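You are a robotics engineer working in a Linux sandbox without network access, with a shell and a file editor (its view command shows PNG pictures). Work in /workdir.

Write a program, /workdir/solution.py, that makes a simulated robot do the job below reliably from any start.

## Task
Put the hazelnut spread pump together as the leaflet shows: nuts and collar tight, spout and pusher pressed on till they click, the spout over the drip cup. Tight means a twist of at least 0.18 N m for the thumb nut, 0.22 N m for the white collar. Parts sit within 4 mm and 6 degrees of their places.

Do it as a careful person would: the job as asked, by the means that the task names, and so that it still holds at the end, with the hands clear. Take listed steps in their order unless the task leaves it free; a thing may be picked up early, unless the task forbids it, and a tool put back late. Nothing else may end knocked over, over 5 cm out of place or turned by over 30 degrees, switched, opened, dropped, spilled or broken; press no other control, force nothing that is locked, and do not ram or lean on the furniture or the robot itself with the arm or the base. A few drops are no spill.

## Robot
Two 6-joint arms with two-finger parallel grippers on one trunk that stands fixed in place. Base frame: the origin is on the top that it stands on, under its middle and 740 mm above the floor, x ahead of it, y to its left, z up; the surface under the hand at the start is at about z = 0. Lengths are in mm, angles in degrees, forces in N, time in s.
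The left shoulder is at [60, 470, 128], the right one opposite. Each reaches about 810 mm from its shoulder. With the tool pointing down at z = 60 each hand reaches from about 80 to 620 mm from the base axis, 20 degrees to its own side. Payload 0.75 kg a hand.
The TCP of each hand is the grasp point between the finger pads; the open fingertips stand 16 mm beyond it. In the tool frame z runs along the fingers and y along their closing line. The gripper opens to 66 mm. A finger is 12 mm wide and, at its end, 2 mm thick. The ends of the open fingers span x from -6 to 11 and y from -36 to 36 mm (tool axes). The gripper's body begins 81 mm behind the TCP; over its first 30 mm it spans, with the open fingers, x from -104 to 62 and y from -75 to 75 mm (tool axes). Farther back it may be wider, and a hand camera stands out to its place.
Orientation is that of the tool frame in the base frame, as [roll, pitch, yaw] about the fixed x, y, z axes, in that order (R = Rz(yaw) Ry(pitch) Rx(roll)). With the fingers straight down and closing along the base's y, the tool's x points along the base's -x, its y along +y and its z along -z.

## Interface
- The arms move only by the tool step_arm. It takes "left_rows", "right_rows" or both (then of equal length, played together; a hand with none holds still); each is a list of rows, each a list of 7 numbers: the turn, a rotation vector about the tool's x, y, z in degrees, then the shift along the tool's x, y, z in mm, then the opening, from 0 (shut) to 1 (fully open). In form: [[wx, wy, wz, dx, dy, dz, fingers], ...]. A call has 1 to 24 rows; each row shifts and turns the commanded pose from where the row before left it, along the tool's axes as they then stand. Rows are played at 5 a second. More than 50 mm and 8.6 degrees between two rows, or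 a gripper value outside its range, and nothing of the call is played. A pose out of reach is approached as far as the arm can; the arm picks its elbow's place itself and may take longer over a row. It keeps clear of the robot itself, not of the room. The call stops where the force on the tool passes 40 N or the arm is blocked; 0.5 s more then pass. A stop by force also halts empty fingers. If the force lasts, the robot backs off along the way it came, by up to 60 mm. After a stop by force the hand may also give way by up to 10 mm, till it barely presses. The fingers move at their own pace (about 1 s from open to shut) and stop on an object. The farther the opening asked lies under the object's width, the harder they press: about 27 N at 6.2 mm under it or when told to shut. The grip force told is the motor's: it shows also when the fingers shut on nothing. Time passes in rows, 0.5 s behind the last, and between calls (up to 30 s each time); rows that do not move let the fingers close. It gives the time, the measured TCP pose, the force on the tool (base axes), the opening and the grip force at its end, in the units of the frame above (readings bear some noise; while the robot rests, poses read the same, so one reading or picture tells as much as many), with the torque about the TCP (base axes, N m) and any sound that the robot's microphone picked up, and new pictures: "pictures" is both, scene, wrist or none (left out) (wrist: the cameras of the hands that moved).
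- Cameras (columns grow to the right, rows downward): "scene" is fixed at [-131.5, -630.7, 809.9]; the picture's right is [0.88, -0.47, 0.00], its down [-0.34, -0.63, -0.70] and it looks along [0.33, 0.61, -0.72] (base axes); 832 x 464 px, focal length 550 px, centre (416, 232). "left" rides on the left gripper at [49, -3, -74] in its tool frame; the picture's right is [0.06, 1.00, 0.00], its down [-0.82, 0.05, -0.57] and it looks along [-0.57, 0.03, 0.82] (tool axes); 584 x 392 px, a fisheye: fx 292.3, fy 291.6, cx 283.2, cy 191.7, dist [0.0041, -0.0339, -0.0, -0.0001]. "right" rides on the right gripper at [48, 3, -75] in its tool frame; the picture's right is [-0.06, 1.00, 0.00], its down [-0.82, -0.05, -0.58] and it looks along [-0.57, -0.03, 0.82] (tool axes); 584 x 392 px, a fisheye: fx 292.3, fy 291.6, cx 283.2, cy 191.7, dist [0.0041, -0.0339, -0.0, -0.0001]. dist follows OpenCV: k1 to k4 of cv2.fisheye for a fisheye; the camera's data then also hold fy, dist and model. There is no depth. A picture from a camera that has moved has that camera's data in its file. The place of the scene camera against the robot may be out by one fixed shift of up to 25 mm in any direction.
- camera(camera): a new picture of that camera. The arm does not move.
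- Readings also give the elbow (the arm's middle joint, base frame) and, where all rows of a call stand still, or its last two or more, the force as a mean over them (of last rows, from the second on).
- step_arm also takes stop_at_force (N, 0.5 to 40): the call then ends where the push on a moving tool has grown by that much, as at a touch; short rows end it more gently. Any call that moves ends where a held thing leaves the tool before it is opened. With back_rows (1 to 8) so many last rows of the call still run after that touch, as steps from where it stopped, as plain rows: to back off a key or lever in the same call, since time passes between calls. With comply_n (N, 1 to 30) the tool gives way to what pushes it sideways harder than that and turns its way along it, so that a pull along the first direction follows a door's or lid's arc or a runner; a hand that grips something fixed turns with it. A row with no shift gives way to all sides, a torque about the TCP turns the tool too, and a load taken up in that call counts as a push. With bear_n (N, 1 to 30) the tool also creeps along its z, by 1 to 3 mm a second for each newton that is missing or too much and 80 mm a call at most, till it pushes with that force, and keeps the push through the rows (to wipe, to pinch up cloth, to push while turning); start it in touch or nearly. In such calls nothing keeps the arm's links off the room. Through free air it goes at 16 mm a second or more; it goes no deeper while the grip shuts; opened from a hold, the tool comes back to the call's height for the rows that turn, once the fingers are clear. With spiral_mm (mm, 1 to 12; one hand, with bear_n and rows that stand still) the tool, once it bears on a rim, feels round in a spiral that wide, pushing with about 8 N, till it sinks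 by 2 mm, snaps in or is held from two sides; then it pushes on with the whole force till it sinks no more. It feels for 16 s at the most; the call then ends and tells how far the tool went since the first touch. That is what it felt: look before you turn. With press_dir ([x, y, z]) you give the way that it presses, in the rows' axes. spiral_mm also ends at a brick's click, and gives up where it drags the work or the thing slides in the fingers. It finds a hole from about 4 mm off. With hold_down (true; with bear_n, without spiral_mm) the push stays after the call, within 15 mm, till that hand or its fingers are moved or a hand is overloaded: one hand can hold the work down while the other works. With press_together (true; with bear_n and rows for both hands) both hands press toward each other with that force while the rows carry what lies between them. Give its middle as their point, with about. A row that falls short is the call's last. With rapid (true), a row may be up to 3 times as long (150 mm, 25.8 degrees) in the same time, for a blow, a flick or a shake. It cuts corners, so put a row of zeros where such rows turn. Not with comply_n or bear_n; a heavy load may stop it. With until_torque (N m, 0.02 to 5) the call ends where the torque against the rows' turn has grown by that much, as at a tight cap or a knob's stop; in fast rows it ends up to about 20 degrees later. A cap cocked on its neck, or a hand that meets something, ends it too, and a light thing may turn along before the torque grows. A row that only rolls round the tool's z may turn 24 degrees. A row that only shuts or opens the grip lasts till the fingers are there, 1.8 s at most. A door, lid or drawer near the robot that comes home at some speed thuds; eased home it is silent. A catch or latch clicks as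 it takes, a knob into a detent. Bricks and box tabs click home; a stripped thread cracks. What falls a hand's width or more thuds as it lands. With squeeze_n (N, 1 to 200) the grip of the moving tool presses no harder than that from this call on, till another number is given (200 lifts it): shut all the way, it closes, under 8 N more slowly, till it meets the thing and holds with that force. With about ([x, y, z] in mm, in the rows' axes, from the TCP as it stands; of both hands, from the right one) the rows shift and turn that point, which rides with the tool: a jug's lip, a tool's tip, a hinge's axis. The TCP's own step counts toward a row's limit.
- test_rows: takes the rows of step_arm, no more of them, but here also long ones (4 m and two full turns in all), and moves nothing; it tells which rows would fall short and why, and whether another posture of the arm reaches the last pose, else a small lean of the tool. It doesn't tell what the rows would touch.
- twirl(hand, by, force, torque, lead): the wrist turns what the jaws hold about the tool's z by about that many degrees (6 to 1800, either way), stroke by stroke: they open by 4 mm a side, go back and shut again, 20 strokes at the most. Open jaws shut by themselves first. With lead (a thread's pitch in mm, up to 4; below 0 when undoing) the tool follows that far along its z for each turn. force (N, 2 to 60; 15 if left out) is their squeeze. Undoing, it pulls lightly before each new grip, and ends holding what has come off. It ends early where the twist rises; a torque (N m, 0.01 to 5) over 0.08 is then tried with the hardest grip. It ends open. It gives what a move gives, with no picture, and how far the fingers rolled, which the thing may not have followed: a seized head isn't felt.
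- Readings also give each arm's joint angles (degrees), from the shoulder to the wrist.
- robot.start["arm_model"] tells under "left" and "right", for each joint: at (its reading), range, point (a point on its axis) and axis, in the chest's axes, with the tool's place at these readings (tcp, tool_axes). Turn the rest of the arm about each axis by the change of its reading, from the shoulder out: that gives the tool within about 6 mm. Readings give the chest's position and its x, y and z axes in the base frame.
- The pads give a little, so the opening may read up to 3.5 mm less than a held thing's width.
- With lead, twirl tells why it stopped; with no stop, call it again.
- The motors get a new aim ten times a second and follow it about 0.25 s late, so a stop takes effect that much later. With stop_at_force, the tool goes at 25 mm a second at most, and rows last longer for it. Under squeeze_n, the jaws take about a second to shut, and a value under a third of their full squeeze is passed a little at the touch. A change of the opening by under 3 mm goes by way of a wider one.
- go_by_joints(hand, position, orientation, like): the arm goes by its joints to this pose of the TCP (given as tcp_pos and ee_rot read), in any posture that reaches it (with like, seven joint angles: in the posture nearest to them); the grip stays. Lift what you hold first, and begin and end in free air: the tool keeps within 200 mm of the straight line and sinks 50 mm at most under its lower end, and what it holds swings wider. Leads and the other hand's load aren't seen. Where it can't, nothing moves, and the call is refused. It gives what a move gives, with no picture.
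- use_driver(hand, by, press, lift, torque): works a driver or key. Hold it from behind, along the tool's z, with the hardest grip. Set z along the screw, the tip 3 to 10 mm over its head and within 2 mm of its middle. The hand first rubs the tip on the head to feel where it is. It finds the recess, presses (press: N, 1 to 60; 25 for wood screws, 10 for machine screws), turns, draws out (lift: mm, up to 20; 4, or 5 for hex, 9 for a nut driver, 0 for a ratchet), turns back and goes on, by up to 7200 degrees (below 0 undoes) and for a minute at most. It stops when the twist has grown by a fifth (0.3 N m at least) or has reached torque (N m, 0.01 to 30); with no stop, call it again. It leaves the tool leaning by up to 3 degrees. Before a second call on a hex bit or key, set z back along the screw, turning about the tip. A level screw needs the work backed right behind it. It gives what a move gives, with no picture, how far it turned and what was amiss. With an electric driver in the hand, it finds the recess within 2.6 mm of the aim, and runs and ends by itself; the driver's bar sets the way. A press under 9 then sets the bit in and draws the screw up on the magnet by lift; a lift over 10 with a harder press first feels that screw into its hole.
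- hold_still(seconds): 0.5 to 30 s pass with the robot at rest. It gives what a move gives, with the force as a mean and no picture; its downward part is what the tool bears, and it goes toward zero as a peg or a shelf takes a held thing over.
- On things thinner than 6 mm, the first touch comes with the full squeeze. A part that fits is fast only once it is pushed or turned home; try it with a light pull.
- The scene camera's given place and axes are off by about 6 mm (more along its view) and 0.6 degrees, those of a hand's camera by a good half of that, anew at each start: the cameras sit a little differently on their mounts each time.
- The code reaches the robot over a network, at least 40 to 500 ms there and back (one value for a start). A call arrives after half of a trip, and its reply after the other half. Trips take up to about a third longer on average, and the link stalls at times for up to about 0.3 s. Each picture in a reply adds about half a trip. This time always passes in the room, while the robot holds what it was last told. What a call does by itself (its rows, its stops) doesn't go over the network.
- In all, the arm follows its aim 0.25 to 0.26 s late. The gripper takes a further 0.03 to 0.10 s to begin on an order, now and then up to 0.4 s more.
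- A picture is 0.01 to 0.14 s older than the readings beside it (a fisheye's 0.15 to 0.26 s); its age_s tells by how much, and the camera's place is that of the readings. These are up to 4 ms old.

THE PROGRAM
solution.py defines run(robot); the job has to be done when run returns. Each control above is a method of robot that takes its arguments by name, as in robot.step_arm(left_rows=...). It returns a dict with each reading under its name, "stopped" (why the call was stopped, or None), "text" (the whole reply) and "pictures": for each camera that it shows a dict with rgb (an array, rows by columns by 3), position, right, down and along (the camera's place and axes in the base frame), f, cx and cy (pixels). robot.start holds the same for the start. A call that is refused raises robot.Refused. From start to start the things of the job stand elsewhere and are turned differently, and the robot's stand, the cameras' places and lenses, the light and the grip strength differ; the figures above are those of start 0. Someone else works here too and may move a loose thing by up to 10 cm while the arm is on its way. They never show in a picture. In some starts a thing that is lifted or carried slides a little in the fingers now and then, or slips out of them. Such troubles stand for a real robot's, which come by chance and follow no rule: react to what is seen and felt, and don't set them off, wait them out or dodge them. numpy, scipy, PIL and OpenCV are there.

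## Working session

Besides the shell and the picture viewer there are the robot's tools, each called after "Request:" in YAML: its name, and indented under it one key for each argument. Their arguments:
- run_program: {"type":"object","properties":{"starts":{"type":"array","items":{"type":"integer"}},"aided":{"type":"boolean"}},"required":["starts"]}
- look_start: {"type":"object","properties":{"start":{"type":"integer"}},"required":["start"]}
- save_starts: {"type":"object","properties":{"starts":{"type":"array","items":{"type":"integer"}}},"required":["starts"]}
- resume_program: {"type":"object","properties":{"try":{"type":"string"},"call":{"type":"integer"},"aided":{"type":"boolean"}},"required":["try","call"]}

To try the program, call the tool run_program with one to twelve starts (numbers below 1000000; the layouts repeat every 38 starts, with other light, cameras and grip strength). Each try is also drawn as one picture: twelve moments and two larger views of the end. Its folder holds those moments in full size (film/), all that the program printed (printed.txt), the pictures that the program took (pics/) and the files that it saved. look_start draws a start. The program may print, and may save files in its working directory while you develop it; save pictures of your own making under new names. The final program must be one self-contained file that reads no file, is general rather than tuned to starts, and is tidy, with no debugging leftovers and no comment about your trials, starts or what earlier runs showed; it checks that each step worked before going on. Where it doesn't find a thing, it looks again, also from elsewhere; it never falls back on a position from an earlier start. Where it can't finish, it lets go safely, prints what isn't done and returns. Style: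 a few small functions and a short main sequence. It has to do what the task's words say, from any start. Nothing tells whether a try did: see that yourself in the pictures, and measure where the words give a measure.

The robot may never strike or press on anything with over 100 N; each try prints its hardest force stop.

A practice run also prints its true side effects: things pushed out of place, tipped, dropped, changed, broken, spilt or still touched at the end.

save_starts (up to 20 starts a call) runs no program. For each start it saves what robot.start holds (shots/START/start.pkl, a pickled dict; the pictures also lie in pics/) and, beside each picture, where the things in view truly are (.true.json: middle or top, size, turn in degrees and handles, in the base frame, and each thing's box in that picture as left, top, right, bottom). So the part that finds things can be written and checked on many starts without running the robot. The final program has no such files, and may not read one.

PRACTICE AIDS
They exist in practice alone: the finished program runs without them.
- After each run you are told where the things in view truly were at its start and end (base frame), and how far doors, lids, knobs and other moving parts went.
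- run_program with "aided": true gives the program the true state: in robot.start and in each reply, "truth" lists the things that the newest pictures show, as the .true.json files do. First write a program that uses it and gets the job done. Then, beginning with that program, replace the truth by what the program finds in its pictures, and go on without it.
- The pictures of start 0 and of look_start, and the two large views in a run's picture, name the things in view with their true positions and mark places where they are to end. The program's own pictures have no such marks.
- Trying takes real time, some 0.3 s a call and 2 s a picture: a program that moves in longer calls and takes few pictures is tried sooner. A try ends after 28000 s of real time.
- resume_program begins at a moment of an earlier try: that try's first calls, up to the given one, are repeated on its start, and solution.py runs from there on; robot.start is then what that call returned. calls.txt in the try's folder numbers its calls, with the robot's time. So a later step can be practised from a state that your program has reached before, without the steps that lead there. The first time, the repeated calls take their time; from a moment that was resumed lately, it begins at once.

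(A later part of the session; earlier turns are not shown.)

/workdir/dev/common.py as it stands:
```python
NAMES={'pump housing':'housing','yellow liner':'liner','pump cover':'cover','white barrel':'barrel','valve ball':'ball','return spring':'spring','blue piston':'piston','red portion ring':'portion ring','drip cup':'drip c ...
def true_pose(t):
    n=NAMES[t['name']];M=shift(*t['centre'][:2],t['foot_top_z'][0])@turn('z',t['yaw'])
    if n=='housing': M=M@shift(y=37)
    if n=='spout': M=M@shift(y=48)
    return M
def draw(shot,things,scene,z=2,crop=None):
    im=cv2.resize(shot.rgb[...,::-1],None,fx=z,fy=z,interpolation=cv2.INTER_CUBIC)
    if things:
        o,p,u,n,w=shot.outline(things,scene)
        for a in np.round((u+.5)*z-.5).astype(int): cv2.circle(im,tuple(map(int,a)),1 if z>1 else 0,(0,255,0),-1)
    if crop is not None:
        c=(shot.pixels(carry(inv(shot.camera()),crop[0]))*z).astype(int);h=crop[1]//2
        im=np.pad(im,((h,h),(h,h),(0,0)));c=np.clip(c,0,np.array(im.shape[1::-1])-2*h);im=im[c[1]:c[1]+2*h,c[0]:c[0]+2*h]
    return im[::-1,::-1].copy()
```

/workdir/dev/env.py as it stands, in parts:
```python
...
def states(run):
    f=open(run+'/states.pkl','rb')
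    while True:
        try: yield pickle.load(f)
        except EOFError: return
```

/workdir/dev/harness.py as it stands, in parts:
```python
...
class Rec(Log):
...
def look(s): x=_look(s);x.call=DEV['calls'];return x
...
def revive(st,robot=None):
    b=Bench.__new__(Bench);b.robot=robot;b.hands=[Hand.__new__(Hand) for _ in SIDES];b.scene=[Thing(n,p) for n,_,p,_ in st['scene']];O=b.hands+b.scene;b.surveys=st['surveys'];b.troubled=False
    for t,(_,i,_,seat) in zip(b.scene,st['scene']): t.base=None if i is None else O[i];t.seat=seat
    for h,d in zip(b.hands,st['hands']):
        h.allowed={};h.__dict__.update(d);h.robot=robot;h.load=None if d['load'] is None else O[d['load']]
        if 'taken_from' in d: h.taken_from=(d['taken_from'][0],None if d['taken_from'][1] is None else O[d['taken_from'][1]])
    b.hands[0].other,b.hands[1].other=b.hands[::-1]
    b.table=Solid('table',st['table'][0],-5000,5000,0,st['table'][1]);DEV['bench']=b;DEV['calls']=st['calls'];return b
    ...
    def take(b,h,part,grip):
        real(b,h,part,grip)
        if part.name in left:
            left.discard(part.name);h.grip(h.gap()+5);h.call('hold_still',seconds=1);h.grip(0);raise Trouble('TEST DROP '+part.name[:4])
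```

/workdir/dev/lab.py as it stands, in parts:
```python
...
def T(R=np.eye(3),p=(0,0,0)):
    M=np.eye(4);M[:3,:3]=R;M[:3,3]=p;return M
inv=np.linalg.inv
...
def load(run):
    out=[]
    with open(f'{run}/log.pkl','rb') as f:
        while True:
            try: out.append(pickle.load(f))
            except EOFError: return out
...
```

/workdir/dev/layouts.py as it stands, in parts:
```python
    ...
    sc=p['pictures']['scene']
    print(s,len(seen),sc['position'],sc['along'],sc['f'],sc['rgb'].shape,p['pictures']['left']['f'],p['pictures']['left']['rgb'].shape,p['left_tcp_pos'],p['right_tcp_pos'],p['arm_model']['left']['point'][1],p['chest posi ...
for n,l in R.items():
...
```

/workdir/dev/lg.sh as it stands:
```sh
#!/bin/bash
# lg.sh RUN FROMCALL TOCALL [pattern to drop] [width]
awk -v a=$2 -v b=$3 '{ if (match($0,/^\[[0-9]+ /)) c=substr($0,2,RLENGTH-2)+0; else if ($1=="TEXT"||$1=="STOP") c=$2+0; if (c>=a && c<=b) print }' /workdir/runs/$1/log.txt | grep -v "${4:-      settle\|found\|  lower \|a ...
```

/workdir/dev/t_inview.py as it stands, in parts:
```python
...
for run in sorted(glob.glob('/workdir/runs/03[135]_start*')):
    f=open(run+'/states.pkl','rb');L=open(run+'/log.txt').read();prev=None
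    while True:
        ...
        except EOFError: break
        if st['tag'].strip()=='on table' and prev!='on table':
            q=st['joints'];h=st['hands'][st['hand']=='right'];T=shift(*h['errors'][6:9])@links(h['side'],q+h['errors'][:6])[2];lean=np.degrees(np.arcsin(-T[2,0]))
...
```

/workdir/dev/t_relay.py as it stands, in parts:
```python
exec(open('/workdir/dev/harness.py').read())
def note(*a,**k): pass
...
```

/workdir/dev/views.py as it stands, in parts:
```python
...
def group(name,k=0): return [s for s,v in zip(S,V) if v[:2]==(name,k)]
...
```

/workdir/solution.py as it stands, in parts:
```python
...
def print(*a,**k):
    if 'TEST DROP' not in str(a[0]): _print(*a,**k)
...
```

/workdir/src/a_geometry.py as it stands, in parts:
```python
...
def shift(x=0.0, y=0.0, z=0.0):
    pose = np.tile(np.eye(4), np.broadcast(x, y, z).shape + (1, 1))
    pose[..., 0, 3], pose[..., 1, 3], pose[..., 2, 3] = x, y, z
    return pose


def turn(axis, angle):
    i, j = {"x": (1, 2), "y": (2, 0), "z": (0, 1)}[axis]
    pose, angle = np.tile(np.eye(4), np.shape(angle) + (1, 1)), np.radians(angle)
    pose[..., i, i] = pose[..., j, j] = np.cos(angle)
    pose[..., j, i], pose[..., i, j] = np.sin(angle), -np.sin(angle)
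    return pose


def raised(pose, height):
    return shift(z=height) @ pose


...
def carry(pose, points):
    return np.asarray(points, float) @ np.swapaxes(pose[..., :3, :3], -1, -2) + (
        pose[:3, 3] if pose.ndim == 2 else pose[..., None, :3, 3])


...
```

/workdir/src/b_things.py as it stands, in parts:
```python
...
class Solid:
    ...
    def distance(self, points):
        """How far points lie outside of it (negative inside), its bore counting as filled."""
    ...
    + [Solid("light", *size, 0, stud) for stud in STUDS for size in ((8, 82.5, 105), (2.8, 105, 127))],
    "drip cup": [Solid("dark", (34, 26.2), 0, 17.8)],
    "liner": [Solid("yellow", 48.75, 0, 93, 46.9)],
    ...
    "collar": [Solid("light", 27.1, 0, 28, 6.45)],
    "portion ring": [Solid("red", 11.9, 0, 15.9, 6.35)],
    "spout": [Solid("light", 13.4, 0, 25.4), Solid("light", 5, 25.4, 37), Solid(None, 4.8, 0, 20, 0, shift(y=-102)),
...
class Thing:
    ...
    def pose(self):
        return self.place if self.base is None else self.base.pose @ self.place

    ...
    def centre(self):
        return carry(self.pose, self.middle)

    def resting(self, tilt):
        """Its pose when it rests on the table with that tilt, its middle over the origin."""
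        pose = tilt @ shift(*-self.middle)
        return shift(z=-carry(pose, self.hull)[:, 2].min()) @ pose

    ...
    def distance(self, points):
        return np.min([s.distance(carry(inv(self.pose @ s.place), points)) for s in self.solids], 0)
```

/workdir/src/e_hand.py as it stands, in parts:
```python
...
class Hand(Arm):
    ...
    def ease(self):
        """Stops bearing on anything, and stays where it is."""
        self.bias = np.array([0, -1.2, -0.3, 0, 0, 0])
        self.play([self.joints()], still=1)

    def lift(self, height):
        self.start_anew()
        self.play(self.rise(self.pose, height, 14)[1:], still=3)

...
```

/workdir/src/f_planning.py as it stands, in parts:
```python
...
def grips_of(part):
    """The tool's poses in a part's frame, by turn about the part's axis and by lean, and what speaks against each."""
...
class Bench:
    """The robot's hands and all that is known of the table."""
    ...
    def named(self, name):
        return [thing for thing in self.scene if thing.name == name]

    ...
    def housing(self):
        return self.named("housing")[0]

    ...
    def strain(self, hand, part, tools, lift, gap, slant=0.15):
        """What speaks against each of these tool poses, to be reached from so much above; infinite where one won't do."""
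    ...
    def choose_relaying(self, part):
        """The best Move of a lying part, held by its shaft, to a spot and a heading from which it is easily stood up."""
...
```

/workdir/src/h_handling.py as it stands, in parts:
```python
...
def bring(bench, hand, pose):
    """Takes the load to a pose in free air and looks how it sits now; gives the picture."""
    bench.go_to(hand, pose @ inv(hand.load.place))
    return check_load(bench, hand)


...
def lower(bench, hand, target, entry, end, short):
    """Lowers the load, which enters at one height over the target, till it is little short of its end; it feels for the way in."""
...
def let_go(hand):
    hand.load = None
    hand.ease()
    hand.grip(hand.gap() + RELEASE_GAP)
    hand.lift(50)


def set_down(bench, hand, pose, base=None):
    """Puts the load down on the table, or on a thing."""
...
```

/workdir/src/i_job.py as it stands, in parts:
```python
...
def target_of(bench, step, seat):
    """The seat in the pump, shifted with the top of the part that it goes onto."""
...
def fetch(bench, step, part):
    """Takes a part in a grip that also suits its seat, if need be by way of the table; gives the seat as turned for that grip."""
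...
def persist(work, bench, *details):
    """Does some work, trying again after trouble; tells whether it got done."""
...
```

View /tmp/a.png

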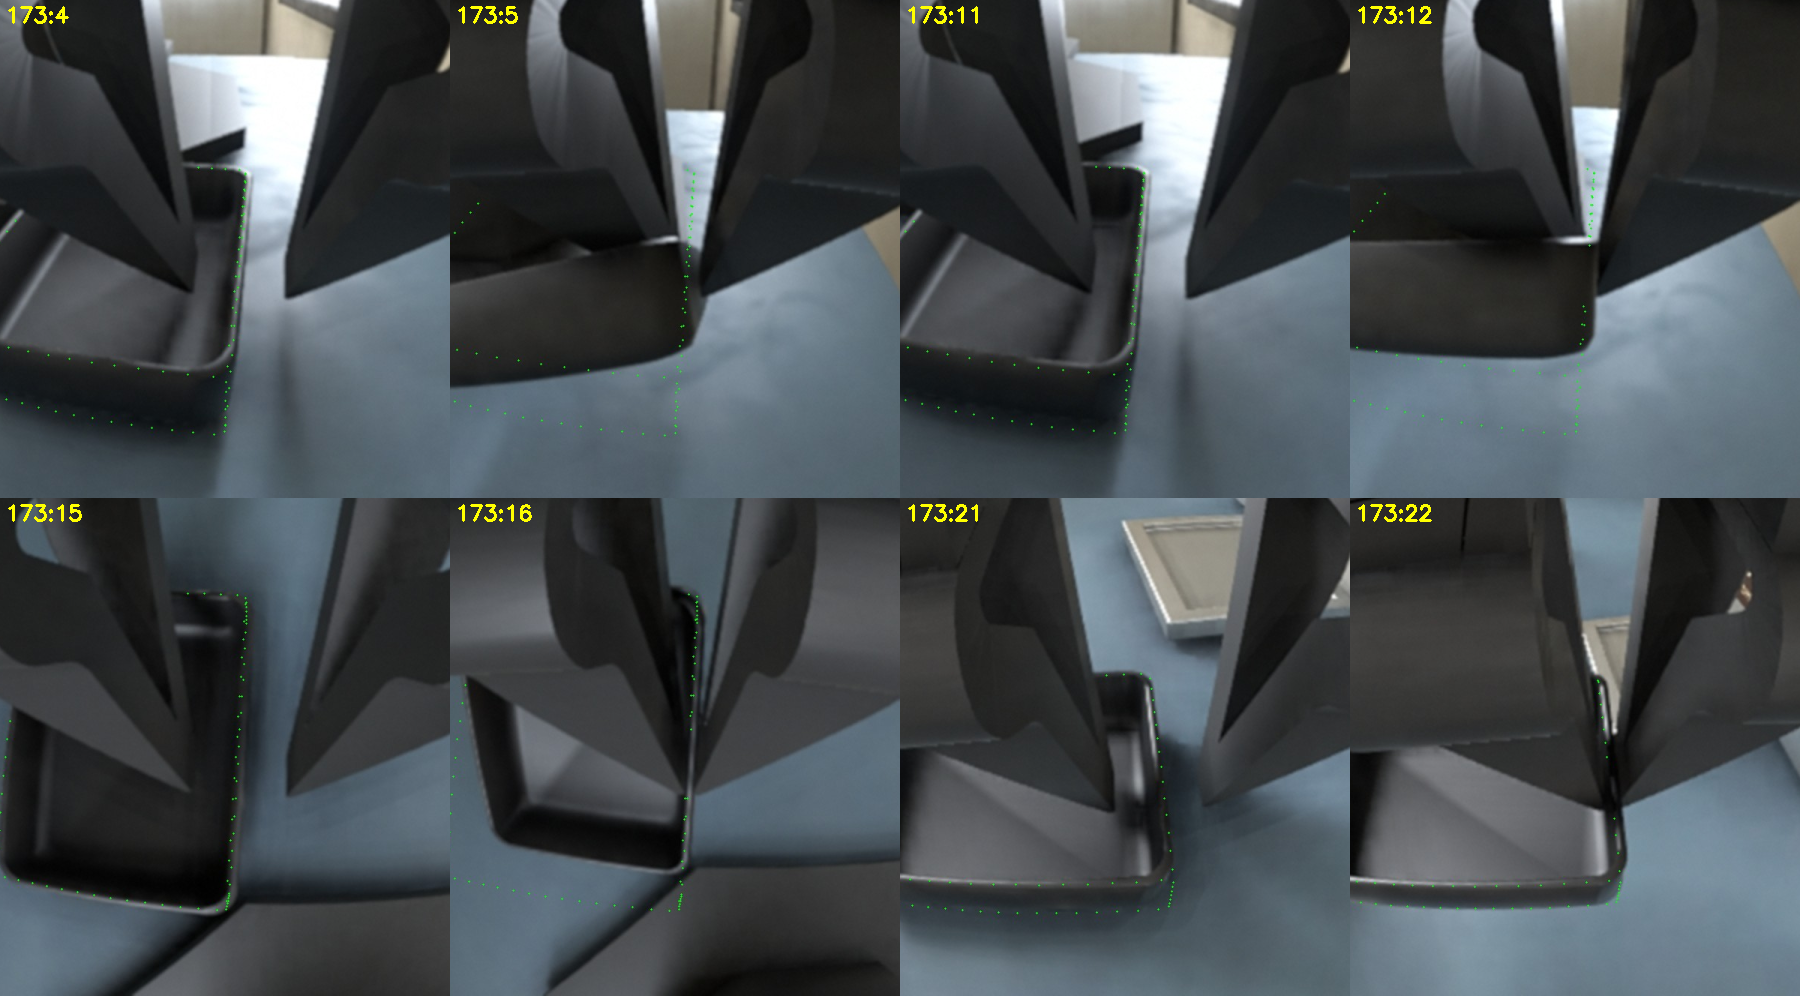

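```bash
cd /workdir/dev; cat > t_cup.py <<'E'
exec(open('/workdir/dev/harness.py').read())
def note(*a,**k): pass
rows=[]
for run in sorted(glob.glob('/workdir/runs/0[23]?_start*')):
    if not os.path.exists(run+'/states.pkl') or run[-12:].lstrip('s/')<'026': continue
    f=open(run+'/states.pkl','rb');prev=None;end=None
    while True:
        try: st=pickle.load(f)
        except Exception: break
        h=st['hands'][st['hand']=='right'];T=[x for x in st['truth'] if 'cup' in x['name']]
        if st['tag'].strip()=='load' and prev=='on table' and h['load'] is not None and st['scene'][h['load']-2][0]=='drip cup' and T:
            g=inv(st['scene'][h['load']-2][2]);p=carry(g,GRIP_POINT[:3,3])
            rows.append(['end' if abs(p[0])>25 else 'side',int(8*round(np.degrees(np.arcsin(-g[2,0]))/8)),T[0]['tilt'],round(p[2],1),run.split('/')[-1].replace('start',''),None])
        if st['tag'].strip()=='pump' and T and rows and rows[-1][4]==run.split('/')[-1].replace('start',''): rows[-1][5]=(T[0]['centre'][2],T[0]['tilt'])
        prev=st['tag'].strip()
rows.sort(key=lambda r:r[:2])
for k,g in itertools.groupby(rows,key=lambda r:r[:2]): print(k,[r[2] for r in g])
print([r for r in rows if r[2]>8]);print([r for r in rows if r[5] and r[5]!=(16,0)])
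E
OMP_NUM_THREADS=1 python3 t_cup.py
```

```text
['end', -8] [3, 3]
['end', 8] [2, 2, 2, 1, 2, 3, 3]
['side', -24] [36]
['side', -16] [4, 5]
['side', -8] [4, 4, 3, 4, 4, 2, 3, 2]
['side', 0] [3, 4, 3, 1, 3, 4, 4, 2, 3, 4, 3, 2, 3, 4, 3, 4, 3, 4, 3, 3, 2, 3, 3, 4, 4, 3, 4, 3, 2, 3, 3, 1, 3, 5, 3, 4, 3]
['side', 8] [2, 3, 3, 3, 2, 3, 4]
['side', 16] [2, 2]
['side', 24] [43, 38]
['side', 32] [4]
[['side', -24, 36, 15.1, '036_173', (9.0, 0)], ['side', 24, 43, 14.9, '036_173', (9.0, 0)], ['side', 24, 38, 14.6, '036_173', None]]
[['end', -8, 3, 13.4, '036_168', (18.0, 4)], ['side', -24, 36, 15.1, '036_173', (9.0, 0)], ['side', -8, 3, 15.2, '029_45', (9.0, 0)], ['side', 0, 3, 14.3, '029_42', (18.0, 4)], ['side', 0, 4, 13.3, '035_179', (9.0, 0)], ['side', 8, 4, 13.3, '036_175', (9.0, 0)], ['side', 16, 2, 12.6, '029_45', (9.0, 0)], ['side', 24, 43, 14.9, '036_173', (9.0, 0)]]
```

```bash
cd /workdir/dev; ./lg.sh 036_start169 108 130 "found\|allow a\|stops so\|pump" 200; cat > t_r2.py <<'E'
exec(open('/workdir/dev/harness.py').read())
def note(*a,**k): pass
class R:
    def test_rows(s,**k): return dict(text='ok')
for s,f,n in (('036_start166','step8','piston'),('036_start167','step10','portion ring'),('034_start14','found','piston'),('034_start16','found','piston')):
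    b=revive(pickle.load(open(f'/workdir/runs/{s}/{f}.pkl','rb')),R());part=b.named(n)[0]
    if f!='found':
        c={'piston':(468,-38),'portion ring':(360,-5)}[n]
        print([l for l in open(f'/workdir/runs/{s}/log.txt') if 'found '+n in l][-1].strip(),b.housing.pose[:2,3],b.named('block')[0].pose[:2,3])
        o=np.array(re.search(r'\[([-0-9. ]+)\] -?[0-9.]+ \|',[l for l in open(f'/workdir/runs/{s}/log.txt') if 'found '+n in l][-1]).group(1).split(),float);e=np.array(re.search(r'true \[(.*)\]',[l for l in open(f'/workdir/runs/{s}/log.txt') if 'found '+n in l][-1]).group(1).split(),float)
        c=c+e[:2];d=c-o[:2];part.put(shift(*c)@turn('z',np.degrees(np.arctan2(d[1],d[0]))+90)@part.resting(LYING[n][0]))
    print(n,part.centre(),part.pose[:3,2],[(t.name,round(t.distance(carry(part.pose,part.hull)).min())) for t in b.scene if t is not part and t.distance(carry(part.pose,part.hull)).min()<70])
    r=b.choose_relaying(part);print('  relay',r.cost)
E
OMP_NUM_THREADS=1 python3 t_r2.py
```

```text
[112 204] <12> on table 0.47 [2.1 -0.4 0.8] | mine-true [-2.5 -3.2 0.3] t0.0/0
[112 204] settle 0 [-2.9 -1.4 63.4] [0.2 -2.4 -0.1] [0.3 0.8 -0.5 -0.2 0.6 0.5] 0.18
[113 207] settle 1 [-0.2 1.6 9.8] [-0.1 -0.9 0.1] [0.1 0.3 -0.1 -0.1 0.3 0.2] 0.92
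[114 209] settle 2 [0.5 0.9 3.8] [-0.1 -1. 0.2] [0.1 0. 0.3 -0.4 -0.2 0.2] 1.05
[115 210] settle 3 [-0.8 0.4 -0.8] [0.2 -0.4 -0.1] [0.1 0.2 0.4 -0.1 -0.1 0.1] -2.06
[115 210] settled 3 0.86 -0.8 [0.2 -0.4 -0.1]
[116 210] <13> on table 0.53 [-1.6 1.3 0.3] | mine-true [-4.2 -1.9 0.6] t0.0/0
[116 210] settle 0 [1. -1. -1.1] [0.3 -0.4 0.1] [0.1 0.2 0.4 -0.1 -0.1 0.1] -2.06
[116 210] settled 0 1.39 -1.07 [0.3 -0.4 0.1]
[119 213] <14> load [0.3, 0.37, 0.39] 2.7 SLIP [0.8 0.6 -0.8 -0.5 0.1 0.] | mine-true [-5.1 -2.7 -0.7] t1.3/3
[123 220] <15> load [0.07, 0.22, 0.27] 2.1 SLIP [-0.3 -1. 0. -1.1 1.8 -1.9] | mine [-2.8 2.1 150.1] t0.8 true [0. 7. 136.] t7 y-2 [82.0, 191.0]
[123 220] <16> over 0.62 [-0. -0. 0. -0.2 0.1 -0.1] | mine [-2.6 2. 150.3] t0.8 true [0. 7. 136.] t7 y-2 [82.0, 191.0]
[123 220] settle 0 [2.6 2.4 16.3] [-0.1 -0.8 0.1] [-0.2 2.9 0.3 0.3 0.1 -0.3] 0.71
[124 222] settle 1 [1.8 0.3 9.] [0.1 -0.9 0.] [-0.2 0.5 0.1 -0.1 0.2 -0.4] 2.37
[125 223] settle 2 [2.1 0.2 8.6] [0.1 -1.2 -0.1] [-0.3 -0.1 0.3 -0.4 -0.1 -0.4] 9.51
[126 224] settle 3 [2.4 0.2 8.7] [0.1 -1.2 -0.2] [-0.3 -0.6 0.2 -0.7 -0.2 -0.3] 9.38
[127 225] settle 4 [2. -0.1 9.] [0.4 -1. -0.4] [-0.5 -1.1 -0.1 -0.7 -0.1 -0.3] 3.58
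[128 227] settle 5 [2. -0.1 8.9] [0.4 -1. -0.4] [-0.6 -1.5 -0.2 -0.8 -0.1 -0.1] 12.56
[128 227] TROUBLE the hand meets something
[961 1380] found piston 0.11 [515.8 -30.   13.7] -0.08 | mine-true [ 4.  -4.6 -0.1] t94.8/95 [357.2  10.2] [ 447.3 -278.2]
piston [472.  -42.6   9.9] [-1.  -0.3 -0.1] [('housing', -2), ('liner', 43)]
  relay inf
[1422 2108] found portion ring 0.09 [352.5  -1.7  11.9] -0.0 | mine-true [0.2 1.6 0.9] t90.0/90 [376.6 112.1] [ 498.3 -183.4]
portion ring [360.2  -3.4  11.9] [ 1.  -0.2  0. ] [('housing', 14), ('liner', 56)]
  relay inf
piston [471.1  10.7   9.9] [-0.9  0.4 -0.1] [('housing', 6), ('liner', 69)]
  relay inf
piston [ 292.8 -213.6    9.9] [ 0.2  1.  -0.1] [('block', 2)]
  relay 30.870203841785
```

```bash
cd /workdir; cat > solution.py <<'E'
exec(open('/workdir/dev/harness.py').read())
def cup(): return [x for x in DEV['truth'] if 'cup' in x['name']][0]
def run(robot):
    global SEARCH
    robot=Rec(robot);DEV['cap']=900;DEV['bench']=b=Bench(robot);out=[];rng=np.random.default_rng(int(abs(robot.start['left_tcp_pos'][0])*10))
    try:
        assert persist(survey,b);part=b.named('drip cup')[0];st=STEPS[0];old=GRIPS['drip cup']
        for lean in rng.permutation([24,-24,32,16,40,-32])[:3]:
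            for dh in (2,0,-2):
                GRIPS['drip cup']=old._replace(height=old.height+dh);grips,cost=grips_of(part);pick=np.repeat((LEANS==(lean,0)).all(1),2)
                c=np.array([np.where(pick,cost,np.inf)+b.strain(h,part,part.pose@grips,45,21) for h in b.hands])
                if not np.isfinite(c.min()): continue
                k,i,j=np.unravel_index(c.argmin(),c.shape);h=b.hands[k]
                try: take(b,h,part,grips[i,j])
                except Trouble as e: note('T',e)
                if not h.load: out.append(f'{lean}/{dh}:none');h.lift(50);continue
                out.append(f"{lean}/{'es'[i//9%2==0]}{carry(inv(part.place),GRIP_POINT[:3,3])[2]:.0f}({dh}):{cup()['tilt']}")
                try: set_down(b,h,*h.taken_from)
                except Trouble: let_go(h);part.put(h.taken_from[0])
        GRIPS['drip cup']=old;part.gripped_as=[];out.append('\n')
        seat=fetch(b,st,part);h=part.base
        for off in ((0,3),(0,-3),(3,0),(-3,0)):
            for r in (3,5):
                SEARCH=((0,r),);bring(b,h,raised(target_of(b,st,seat),20))
                try: lower(b,h,b.housing.pose@shift(*off)@seat,st.entry,st.end,st.short)
                except Trouble as e: note('T',e)
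                h.ease();h.look();out.append(f"{off}r{r}:{cup()['centre'][2]:.0f}/{cup()['tilt']}");note('RESULT',off,r,things=[part]);h.lift(20)
    except TimeUp: out.append('TIME UP')
    except Exception: out.append(traceback.format_exc()[-200:])
    print(*out)
E
```

```text
(no output)
```

Request:
run_program:
  starts: [173,168,0,2,5,11]
  aided: true

```text
start 173: the program ran to its end; ended at 150 s after 68 calls; force stops 0; side effects: sp tray is still touched; picture: runs/037_start173/film.png
truly, at the start (base frame, mm): pump housing middle [270.0, 86.0, 64.0], turned -83.0 degrees; yellow liner middle [8.0, 251.0, 47.0], turned 156.0 degrees; pump cover middle [385.0, 318.0, 12.0], turned 22.0 degrees; white barrel middle [460.0, -250.0, 61.0], turned -3.0 degrees; valve ball middle [373.0, -296.0, 35.0], turned -95.0 degrees; return spring middle [160.0, -122.0, 35.0], turned 89.0 degrees; blue piston middle [473.0, -34.0, 46.0], turned 72.0 degrees; red portion ring middle [137.0, -181.0, 8.0], turned -10.0 degrees; drip cup middle [187.0, 538.0, 9.0], turned 173.0 degrees; thumb nut middle [143.0, 219.0, 8.0], turned -120.0 degrees; thumb nut middle [415.0, 436.0, 8.0], turned -73.0 degrees; white collar middle [486.0, 40.0, 14.0], turned 57.0 degrees; steel spout middle [278.0, -140.0, 18.0], turned -168.0 degrees; brown pusher middle [257.0, -249.0, 11.0], turned 74.0 degrees; draining block middle [381.0, -203.0, 14.0], turned -95.0 degrees; pump leaflet middle [621.0, 313.0, 133.0], turned -86.0 degrees
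truly, at the end (base frame, mm): pump housing middle [270.0, 86.0, 64.0], turned -83.0 degrees; yellow liner middle [8.0, 251.0, 47.0], turned 156.0 degrees; pump cover middle [385.0, 318.0, 12.0], turned 22.0 degrees; white barrel middle [460.0, -250.0, 61.0], turned -3.0 degrees; valve ball middle [373.0, -296.0, 35.0], turned -95.0 degrees; return spring middle [160.0, -122.0, 35.0], turned 89.0 degrees; blue piston middle [473.0, -34.0, 46.0], turned 72.0 degrees; red portion ring middle [137.0, -181.0, 8.0], turned -10.0 degrees; drip cup middle [196.0, 542.0, 59.0], turned 175.0 degrees; thumb nut middle [143.0, 219.0, 8.0], turned -120.0 degrees; thumb nut middle [415.0, 436.0, 8.0], turned -73.0 degrees; white collar middle [486.0, 40.0, 14.0], turned 57.0 degrees; steel spout middle [278.0, -140.0, 18.0], turned -168.0 degrees; brown pusher middle [257.0, -249.0, 11.0], turned 74.0 degrees; draining block middle [381.0, -203.0, 14.0], turned -95.0 degrees
"{lean}/{'es'[i//9%2==0]}{carry(inv(part.place),GRIP_POINT[:3,3])[2]:.0f}({dh}):{cup()['tilt']}")
                         ~~~~^^^^^^^^^^^
TypeError: string indices must be integers, not 'numpy.bool'

start 168: the program ran to its end; ended at 133 s after 70 calls; force stops 0; side effects: none; picture: runs/037_start168/film.png
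truly, at the start (base frame, mm): pump housing middle [373.0, 64.0, 64.0], turned 89.0 degrees; yellow liner middle [345.0, 291.0, 47.0], turned 62.0 degrees; pump cover middle [57.0, 224.0, 12.0], turned -89.0 degrees; white barrel middle [291.0, -369.0, 61.0], turned -20.0 degrees; valve ball middle [349.0, -258.0, 35.0], turned -89.0 degrees; return spring middle [425.0, -136.0, 35.0], turned 152.0 degrees; blue piston middle [281.0, -300.0, 46.0], turned -102.0 degrees; red portion ring middle [260.0, -81.0, 8.0], turned 41.0 degrees; drip cup middle [425.0, 463.0, 9.0], turned 116.0 degrees; thumb nut middle [216.0, 431.0, 8.0], turned 159.0 degrees; thumb nut middle [205.0, 539.0, 8.0], turned 113.0 degrees; white collar middle [77.0, -258.0, 14.0], turned 32.0 degrees; steel spout middle [192.0, 163.0, 18.0], turned -49.0 degrees; brown pusher middle [191.0, -192.0, 11.0], turned -162.0 degrees; draining block middle [347.0, -165.0, 14.0], turned -89.0 degrees; pump leaflet middle [589.0, 365.0, 133.0], turned -90.0 degrees
truly, at the end (base frame, mm): pump housing middle [373.0, 64.0, 64.0], turned 89.0 degrees; yellow liner middle [345.0, 291.0, 47.0], turned 62.0 degrees; pump cover middle [57.0, 224.0, 12.0], turned -89.0 degrees; white barrel middle [291.0, -369.0, 61.0], turned -20.0 degrees; valve ball middle [349.0, -258.0, 35.0], turned -89.0 degrees; return spring middle [425.0, -136.0, 35.0], turned 152.0 degrees; blue piston middle [281.0, -300.0, 46.0], turned -102.0 degrees; red portion ring middle [260.0, -81.0, 8.0], turned 41.0 degrees; drip cup middle [417.0, 523.0, 9.0], turned 119.0 degrees; thumb nut middle [216.0, 431.0, 8.0], turned 159.0 degrees; thumb nut middle [205.0, 539.0, 8.0], turned 113.0 degrees; white collar middle [77.0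, -258.0, 14.0], turned 32.0 degrees; steel spout middle [192.0, 163.0, 18.0], turned -49.0 degrees; brown pusher middle [191.0, -192.0, 11.0], turned -162.0 degrees; pump leaflet middle [589.0, 365.0, 133.0], turned -90.0 degrees; draining block middle [347.0, -165.0, 14.0], turned -89.0 degrees
-24/2:none 
 ,part);h=part.base
  File "/workdir/src/i_job.py", line 51, in fetch
    raise Trouble(f"no hand can take the {part.name} to its place")
<run_path>.Trouble: no hand can take the drip cup to its place

start 0: the program ran to its end; ended at 126 s after 70 calls; force stops 0; side effects: sp tray is still touched; picture: runs/037_start0/film.png
truly, at the start (base frame, mm): pump housing middle [352.0, 30.0, 64.0], turned -84.0 degrees; yellow liner middle [389.0, 216.0, 47.0], turned 101.0 degrees; pump cover middle [110.0, 141.0, 12.0], turned 17.0 degrees; white barrel middle [154.0, 4.0, 61.0], turned -124.0 degrees; valve ball middle [326.0, -314.0, 35.0], turned -96.0 degrees; return spring middle [254.0, -417.0, 35.0], turned 163.0 degrees; blue piston middle [153.0, -173.0, 46.0], turned 83.0 degrees; red portion ring middle [-21.0, -202.0, 8.0], turned -115.0 degrees; drip cup middle [341.0, 355.0, 9.0], turned 121.0 degrees; thumb nut middle [211.0, 311.0, 8.0], turned -92.0 degrees; thumb nut middle [125.0, 263.0, 8.0], turned -43.0 degrees; white collar middle [159.0, -344.0, 14.0], turned 118.0 degrees; steel spout middle [531.0, -95.0, 18.0], turned 166.0 degrees; brown pusher middle [165.0, -243.0, 11.0], turned -156.0 degrees; draining block middle [336.0, -221.0, 14.0], turned -96.0 degrees; pump leaflet middle [589.0, 315.0, 133.0], turned -90.0 degrees
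truly, at the end (base frame, mm): pump housing middle [352.0, 30.0, 64.0], turned -84.0 degrees; yellow liner middle [389.0, 216.0, 47.0], turned 101.0 degrees; pump cover middle [110.0, 141.0, 12.0], turned 17.0 degrees; white barrel middle [154.0, 4.0, 61.0], turned -124.0 degrees; valve ball middle [326.0, -314.0, 35.0], turned -96.0 degrees; return spring middle [254.0, -417.0, 35.0], turned 163.0 degrees; blue piston middle [153.0, -173.0, 46.0], turned 83.0 degrees; red portion ring middle [-21.0, -202.0, 8.0], turned -115.0 degrees; drip cup middle [338.0, 355.0, 68.0], turned 121.0 degrees; thumb nut middle [211.0, 311.0, 8.0], turned -92.0 degrees; thumb nut middle [125.0, 263.0, 8.0], turned -43.0 degrees; white collar middle [159.0, -344.0, 14.0], turned 118.0 degrees; steel spout middle [531.0, -95.0, 18.0], turned 166.0 degrees; brown pusher middle [165.0, -243.0, 11.0], turned -156.0 degrees; pump leaflet middle [589.0, 315.0, 133.0], turned -90.0 degrees; draining block middle [336.0, -221.0, 14.0], turned -96.0 degrees
"{lean}/{'es'[i//9%2==0]}{carry(inv(part.place),GRIP_POINT[:3,3])[2]:.0f}({dh}):{cup()['tilt']}")
                         ~~~~^^^^^^^^^^^
TypeError: string indices must be integers, not 'numpy.bool'

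start 2: the program ran to its end; ended at 140 s after 69 calls; force stops 0; side effects: sp tray is still touched; picture: runs/037_start2/film.png
truly, at the start (base frame, mm): pump housing middle [324.0, 15.0, 64.0], turned -89.0 degrees; yellow liner middle [444.0, 211.0, 47.0], turned -85.0 degrees; pump cover middle [99.0, 187.0, 12.0], turned -159.0 degrees; white barrel middle [494.0, -301.0, 61.0], turned -43.0 degrees; valve ball middle [496.0, -195.0, 35.0], turned -108.0 degrees; return spring middle [187.0, 21.0, 35.0], turned -159.0 degrees; blue piston middle [419.0, -170.0, 46.0], turned 146.0 degrees; red portion ring middle [299.0, -410.0, 8.0], turned 76.0 degrees; drip cup middle [410.0, 448.0, 9.0], turned 134.0 degrees; thumb nut middle [351.0, 168.0, 8.0], turned -176.0 degrees; thumb nut middle [170.0, 343.0, 8.0], turned 153.0 degrees; white collar middle [366.0, -389.0, 14.0], turned -174.0 degrees; steel spout middle [170.0, -233.0, 18.0], turned -160.0 degrees; brown pusher middle [257.0, -252.0, 11.0], turned 177.0 degrees; draining block middle [525.0, -107.0, 14.0], turned -108.0 degrees; pump leaflet middle [636.0, 352.0, 133.0], turned -89.0 degrees
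truly, at the end (base frame, mm): pump housing middle [324.0, 15.0, 64.0], turned -89.0 degrees; yellow liner middle [444.0, 211.0, 47.0], turned -85.0 degrees; pump cover middle [99.0, 187.0, 12.0], turned -159.0 degrees; white barrel middle [494.0, -301.0, 61.0], turned -43.0 degrees; valve ball middle [496.0, -195.0, 35.0], turned -108.0 degrees; return spring middle [187.0, 21.0, 35.0], turned -159.0 degrees; blue piston middle [419.0, -170.0, 46.0], turned 146.0 degrees; red portion ring middle [299.0, -410.0, 8.0], turned 76.0 degrees; drip cup middle [406.0, 447.0, 68.0], turned 134.0 degrees; thumb nut middle [351.0, 168.0, 8.0], turned -176.0 degrees; thumb nut middle [170.0, 343.0, 8.0], turned 153.0 degrees; white collar middle [366.0, -389.0, 14.0], turned -174.0 degrees; steel spout middle [170.0, -233.0, 18.0], turned -160.0 degrees; brown pusher middle [257.0, -252.0, 11.0], turned 177.0 degrees; pump leaflet middle [636.0, 352.0, 133.0], turned -89.0 degrees
"{lean}/{'es'[i//9%2==0]}{carry(inv(part.place),GRIP_POINT[:3,3])[2]:.0f}({dh}):{cup()['tilt']}")
                         ~~~~^^^^^^^^^^^
TypeError: string indices must be integers, not 'numpy.bool'

start 5: the program ran to its end; ended at 135 s after 71 calls; force stops 0; side effects: sp tray is still touched; picture: runs/037_start5/film.png
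truly, at the start (base frame, mm): pump housing middle [207.0, 4.0, 64.0], turned -73.0 degrees; yellow liner middle [447.0, 271.0, 47.0], turned 171.0 degrees; pump cover middle [97.0, 232.0, 12.0], turned -171.0 degrees; white barrel middle [295.0, -205.0, 61.0], turned -18.0 degrees; valve ball middle [394.0, -297.0, 35.0], turned -93.0 degrees; return spring middle [170.0, -288.0, 35.0], turned -127.0 degrees; blue piston middle [429.0, -442.0, 46.0], turned 9.0 degrees; red portion ring middle [326.0, -273.0, 8.0], turned 11.0 degrees; drip cup middle [403.0, 432.0, 9.0], turned 87.0 degrees; thumb nut middle [252.0, 278.0, 8.0], turned -44.0 degrees; thumb nut middle [455.0, 127.0, 8.0], turned 68.0 degrees; white collar middle [515.0, -3.0, 14.0], turned -148.0 degrees; steel spout middle [547.0, -279.0, 18.0], turned 34.0 degrees; brown pusher middle [274.0, -424.0, 11.0], turned 125.0 degrees; draining block middle [399.0, -204.0, 14.0], turned -93.0 degrees; pump leaflet middle [639.0, 315.0, 133.0], turned -90.0 degrees
truly, at the end (base frame, mm): pump housing middle [207.0, 4.0, 64.0], turned -73.0 degrees; yellow liner middle [447.0, 271.0, 47.0], turned 171.0 degrees; pump cover middle [97.0, 232.0, 12.0], turned -171.0 degrees; white barrel middle [295.0, -205.0, 61.0], turned -18.0 degrees; valve ball middle [394.0, -297.0, 35.0], turned -93.0 degrees; return spring middle [170.0, -288.0, 35.0], turned -127.0 degrees; blue piston middle [429.0, -442.0, 46.0], turned 9.0 degrees; red portion ring middle [326.0, -273.0, 8.0], turned 11.0 degrees; drip cup middle [402.0, 432.0, 67.0], turned 87.0 degrees; thumb nut middle [252.0, 278.0, 8.0], turned -44.0 degrees; thumb nut middle [455.0, 127.0, 8.0], turned 68.0 degrees; white collar middle [515.0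, -3.0, 14.0], turned -148.0 degrees; steel spout middle [547.0, -279.0, 18.0], turned 34.0 degrees; brown pusher middle [274.0, -424.0, 11.0], turned 125.0 degrees; pump leaflet middle [639.0, 315.0, 133.0], turned -90.0 degrees; draining block middle [399.0, -204.0, 14.0], turned -93.0 degrees
"{lean}/{'es'[i//9%2==0]}{carry(inv(part.place),GRIP_POINT[:3,3])[2]:.0f}({dh}):{cup()['tilt']}")
                         ~~~~^^^^^^^^^^^
TypeError: string indices must be integers, not 'numpy.bool'

start 11: the program ran to its end; ended at 155 s after 72 calls; force stops 0; side effects: sp tray is still touched; picture: runs/037_start11/film.png
truly, at the start (base frame, mm): pump housing middle [325.0, -11.0, 64.0], turned -175.0 degrees; yellow liner middle [501.0, 56.0, 47.0], turned -9.0 degrees; pump cover middle [253.0, 272.0, 12.0], turned -171.0 degrees; white barrel middle [558.0, -275.0, 61.0], turned 23.0 degrees; valve ball middle [445.0, -373.0, 35.0], turned -90.0 degrees; return spring middle [514.0, -134.0, 35.0], turned -153.0 degrees; blue piston middle [284.0, -449.0, 46.0], turned 104.0 degrees; red portion ring middle [470.0, -81.0, 8.0], turned 178.0 degrees; drip cup middle [469.0, 184.0, 9.0], turned -175.0 degrees; thumb nut middle [298.0, 439.0, 8.0], turned -105.0 degrees; thumb nut middle [409.0, 279.0, 8.0], turned 71.0 degrees; white collar middle [324.0, -363.0, 14.0], turned 17.0 degrees; steel spout middle [165.0, -150.0, 18.0], turned 20.0 degrees; brown pusher middle [324.0, -276.0, 11.0], turned -62.0 degrees; draining block middle [445.0, -280.0, 14.0], turned -90.0 degrees
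truly, at the end (base frame, mm): pump housing middle [325.0, -11.0, 64.0], turned -175.0 degrees; yellow liner middle [501.0, 56.0, 47.0], turned -9.0 degrees; pump cover middle [253.0, 272.0, 12.0], turned -171.0 degrees; white barrel middle [558.0, -275.0, 61.0], turned 23.0 degrees; valve ball middle [445.0, -373.0, 35.0], turned -90.0 degrees; return spring middle [514.0, -134.0, 35.0], turned -153.0 degrees; blue piston middle [284.0, -449.0, 46.0], turned 104.0 degrees; red portion ring middle [470.0, -81.0, 8.0], turned 178.0 degrees; drip cup middle [468.0, 187.0, 64.0], turned -175.0 degrees; thumb nut middle [298.0, 439.0, 8.0], turned -105.0 degrees; thumb nut middle [409.0, 279.0, 8.0], turned 71.0 degrees; white collar middle [324.0, -363.0, 14.0], turned 17.0 degrees; steel spout middle [165.0, -150.0, 18.0], turned 20.0 degrees; brown pusher middle [324.0, -276.0, 11.0], turned -62.0 degrees; pump leaflet middle [685.0, 266.0, 133.0], turned -89.0 degrees; draining block middle [445.0, -280.0, 14.0], turned -90.0 degrees
"{lean}/{'es'[i//9%2==0]}{carry(inv(part.place),GRIP_POINT[:3,3])[2]:.0f}({dh}):{cup()['tilt']}")
                         ~~~~^^^^^^^^^^^
TypeError: string indices must be integers, not 'numpy.bool'
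```

```bash
cd /workdir; cat solution.py; ls src dev; wc -l src/*
```

```text
exec(open('/workdir/dev/harness.py').read())
def cup(): return [x for x in DEV['truth'] if 'cup' in x['name']][0]
def run(robot):
    global SEARCH
    robot=Rec(robot);DEV['cap']=900;DEV['bench']=b=Bench(robot);out=[];rng=np.random.default_rng(int(abs(robot.start['left_tcp_pos'][0])*10))
    try:
        assert persist(survey,b);part=b.named('drip cup')[0];st=STEPS[0];old=GRIPS['drip cup']
        for lean in rng.permutation([24,-24,32,16,40,-32])[:3]:
            for dh in (2,0,-2):
                GRIPS['drip cup']=old._replace(height=old.height+dh);grips,cost=grips_of(part);pick=np.repeat((LEANS==(lean,0)).all(1),2)
                c=np.array([np.where(pick,cost,np.inf)+b.strain(h,part,part.pose@grips,45,21) for h in b.hands])
                if not np.isfinite(c.min()): continue
                k,i,j=np.unravel_index(c.argmin(),c.shape);h=b.hands[k]
                try: take(b,h,part,grips[i,j])
                except Trouble as e: note('T',e)
                if not h.load: out.append(f'{lean}/{dh}:none');h.lift(50);continue
                out.append(f"{lean}/{'es'[i//9%2==0]}{carry(inv(part.place),GRIP_POINT[:3,3])[2]:.0f}({dh}):{cup()['tilt']}")
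                try: set_down(b,h,*h.taken_from)
                except Trouble: let_go(h);part.put(h.taken_from[0])
        GRIPS['drip cup']=old;part.gripped_as=[];out.append('\n')
        seat=fetch(b,st,part);h=part.base
        for off in ((0,3),(0,-3),(3,0),(-3,0)):
            for r in (3,5):
                SEARCH=((0,r),);bring(b,h,raised(target_of(b,st,seat),20))
                try: lower(b,h,b.housing.pose@shift(*off)@seat,st.entry,st.end,st.short)
                except Trouble as e: note('T',e)
                h.ease();h.look();out.append(f"{off}r{r}:{cup()['centre'][2]:.0f}/{cup()['tilt']}");note('RESULT',off,r,things=[part]);h.lift(20)
    except TimeUp: out.append('TIME UP')
    except Exception: out.append(traceback.format_exc()[-200:])
    print(*out)
dev:
__pycache__
before.py
boxfit.py
build.py
bundle0.py
cache
common.py
cover.py
cover2.py
crops.py
dim.json
dims.py
drift.py
ed.py
env.py
errfit.py
errfit2.py
fake.py
fing.py
fit1.py
harness.py
lab.py
layouts.py
lg.sh
mech.py
mont.py
notes.py
plot.py
probe.py
sheet.py
show1.py
src028
src029
src032
src035
src_v1
src_v2
src_v3
t_angle.py
t_bundle.py
t_cal.py
t_coil.py
t_col.py
t_cup.py
t_events.py
t_final.py
t_find.py
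t_fit.py
t_house.py
t_inview.py
t_k.py
t_k2.py
t_lag.py
t_lag2.py
t_leaf.py
t_load.py
t_log.py
t_lying.py
t_mem.py
t_o2.py
t_ortho.py
t_over.py
t_parts.py
t_plan.py
t_plan2.py
t_plan3.py
t_probe.py
t_probe2.py
t_prof.py
t_r2.py
t_relay.py
t_self.py
t_settle.py
t_show.py
t_smoke.py
t_spout.py
t_spring.py
t_survey.py
t_tau.py
t_truecam.py
t_tw.py
t_tw2.py
t_why.py
t_yaw.py
truth.py
unused.py
v2.py
v3.py
views.py
vis0.py

src:
a_geometry.py
b_things.py
c_camera.py
d_finding.py
e_hand.py
f_planning.py
g_looking.py
h_handling.py
i_job.py
  147 src/a_geometry.py
  185 src/b_things.py
  206 src/c_camera.py
  197 src/d_finding.py
  192 src/e_hand.py
  191 src/f_planning.py
  161 src/g_looking.py
  206 src/h_handling.py
  141 src/i_job.py
 1626 total
```

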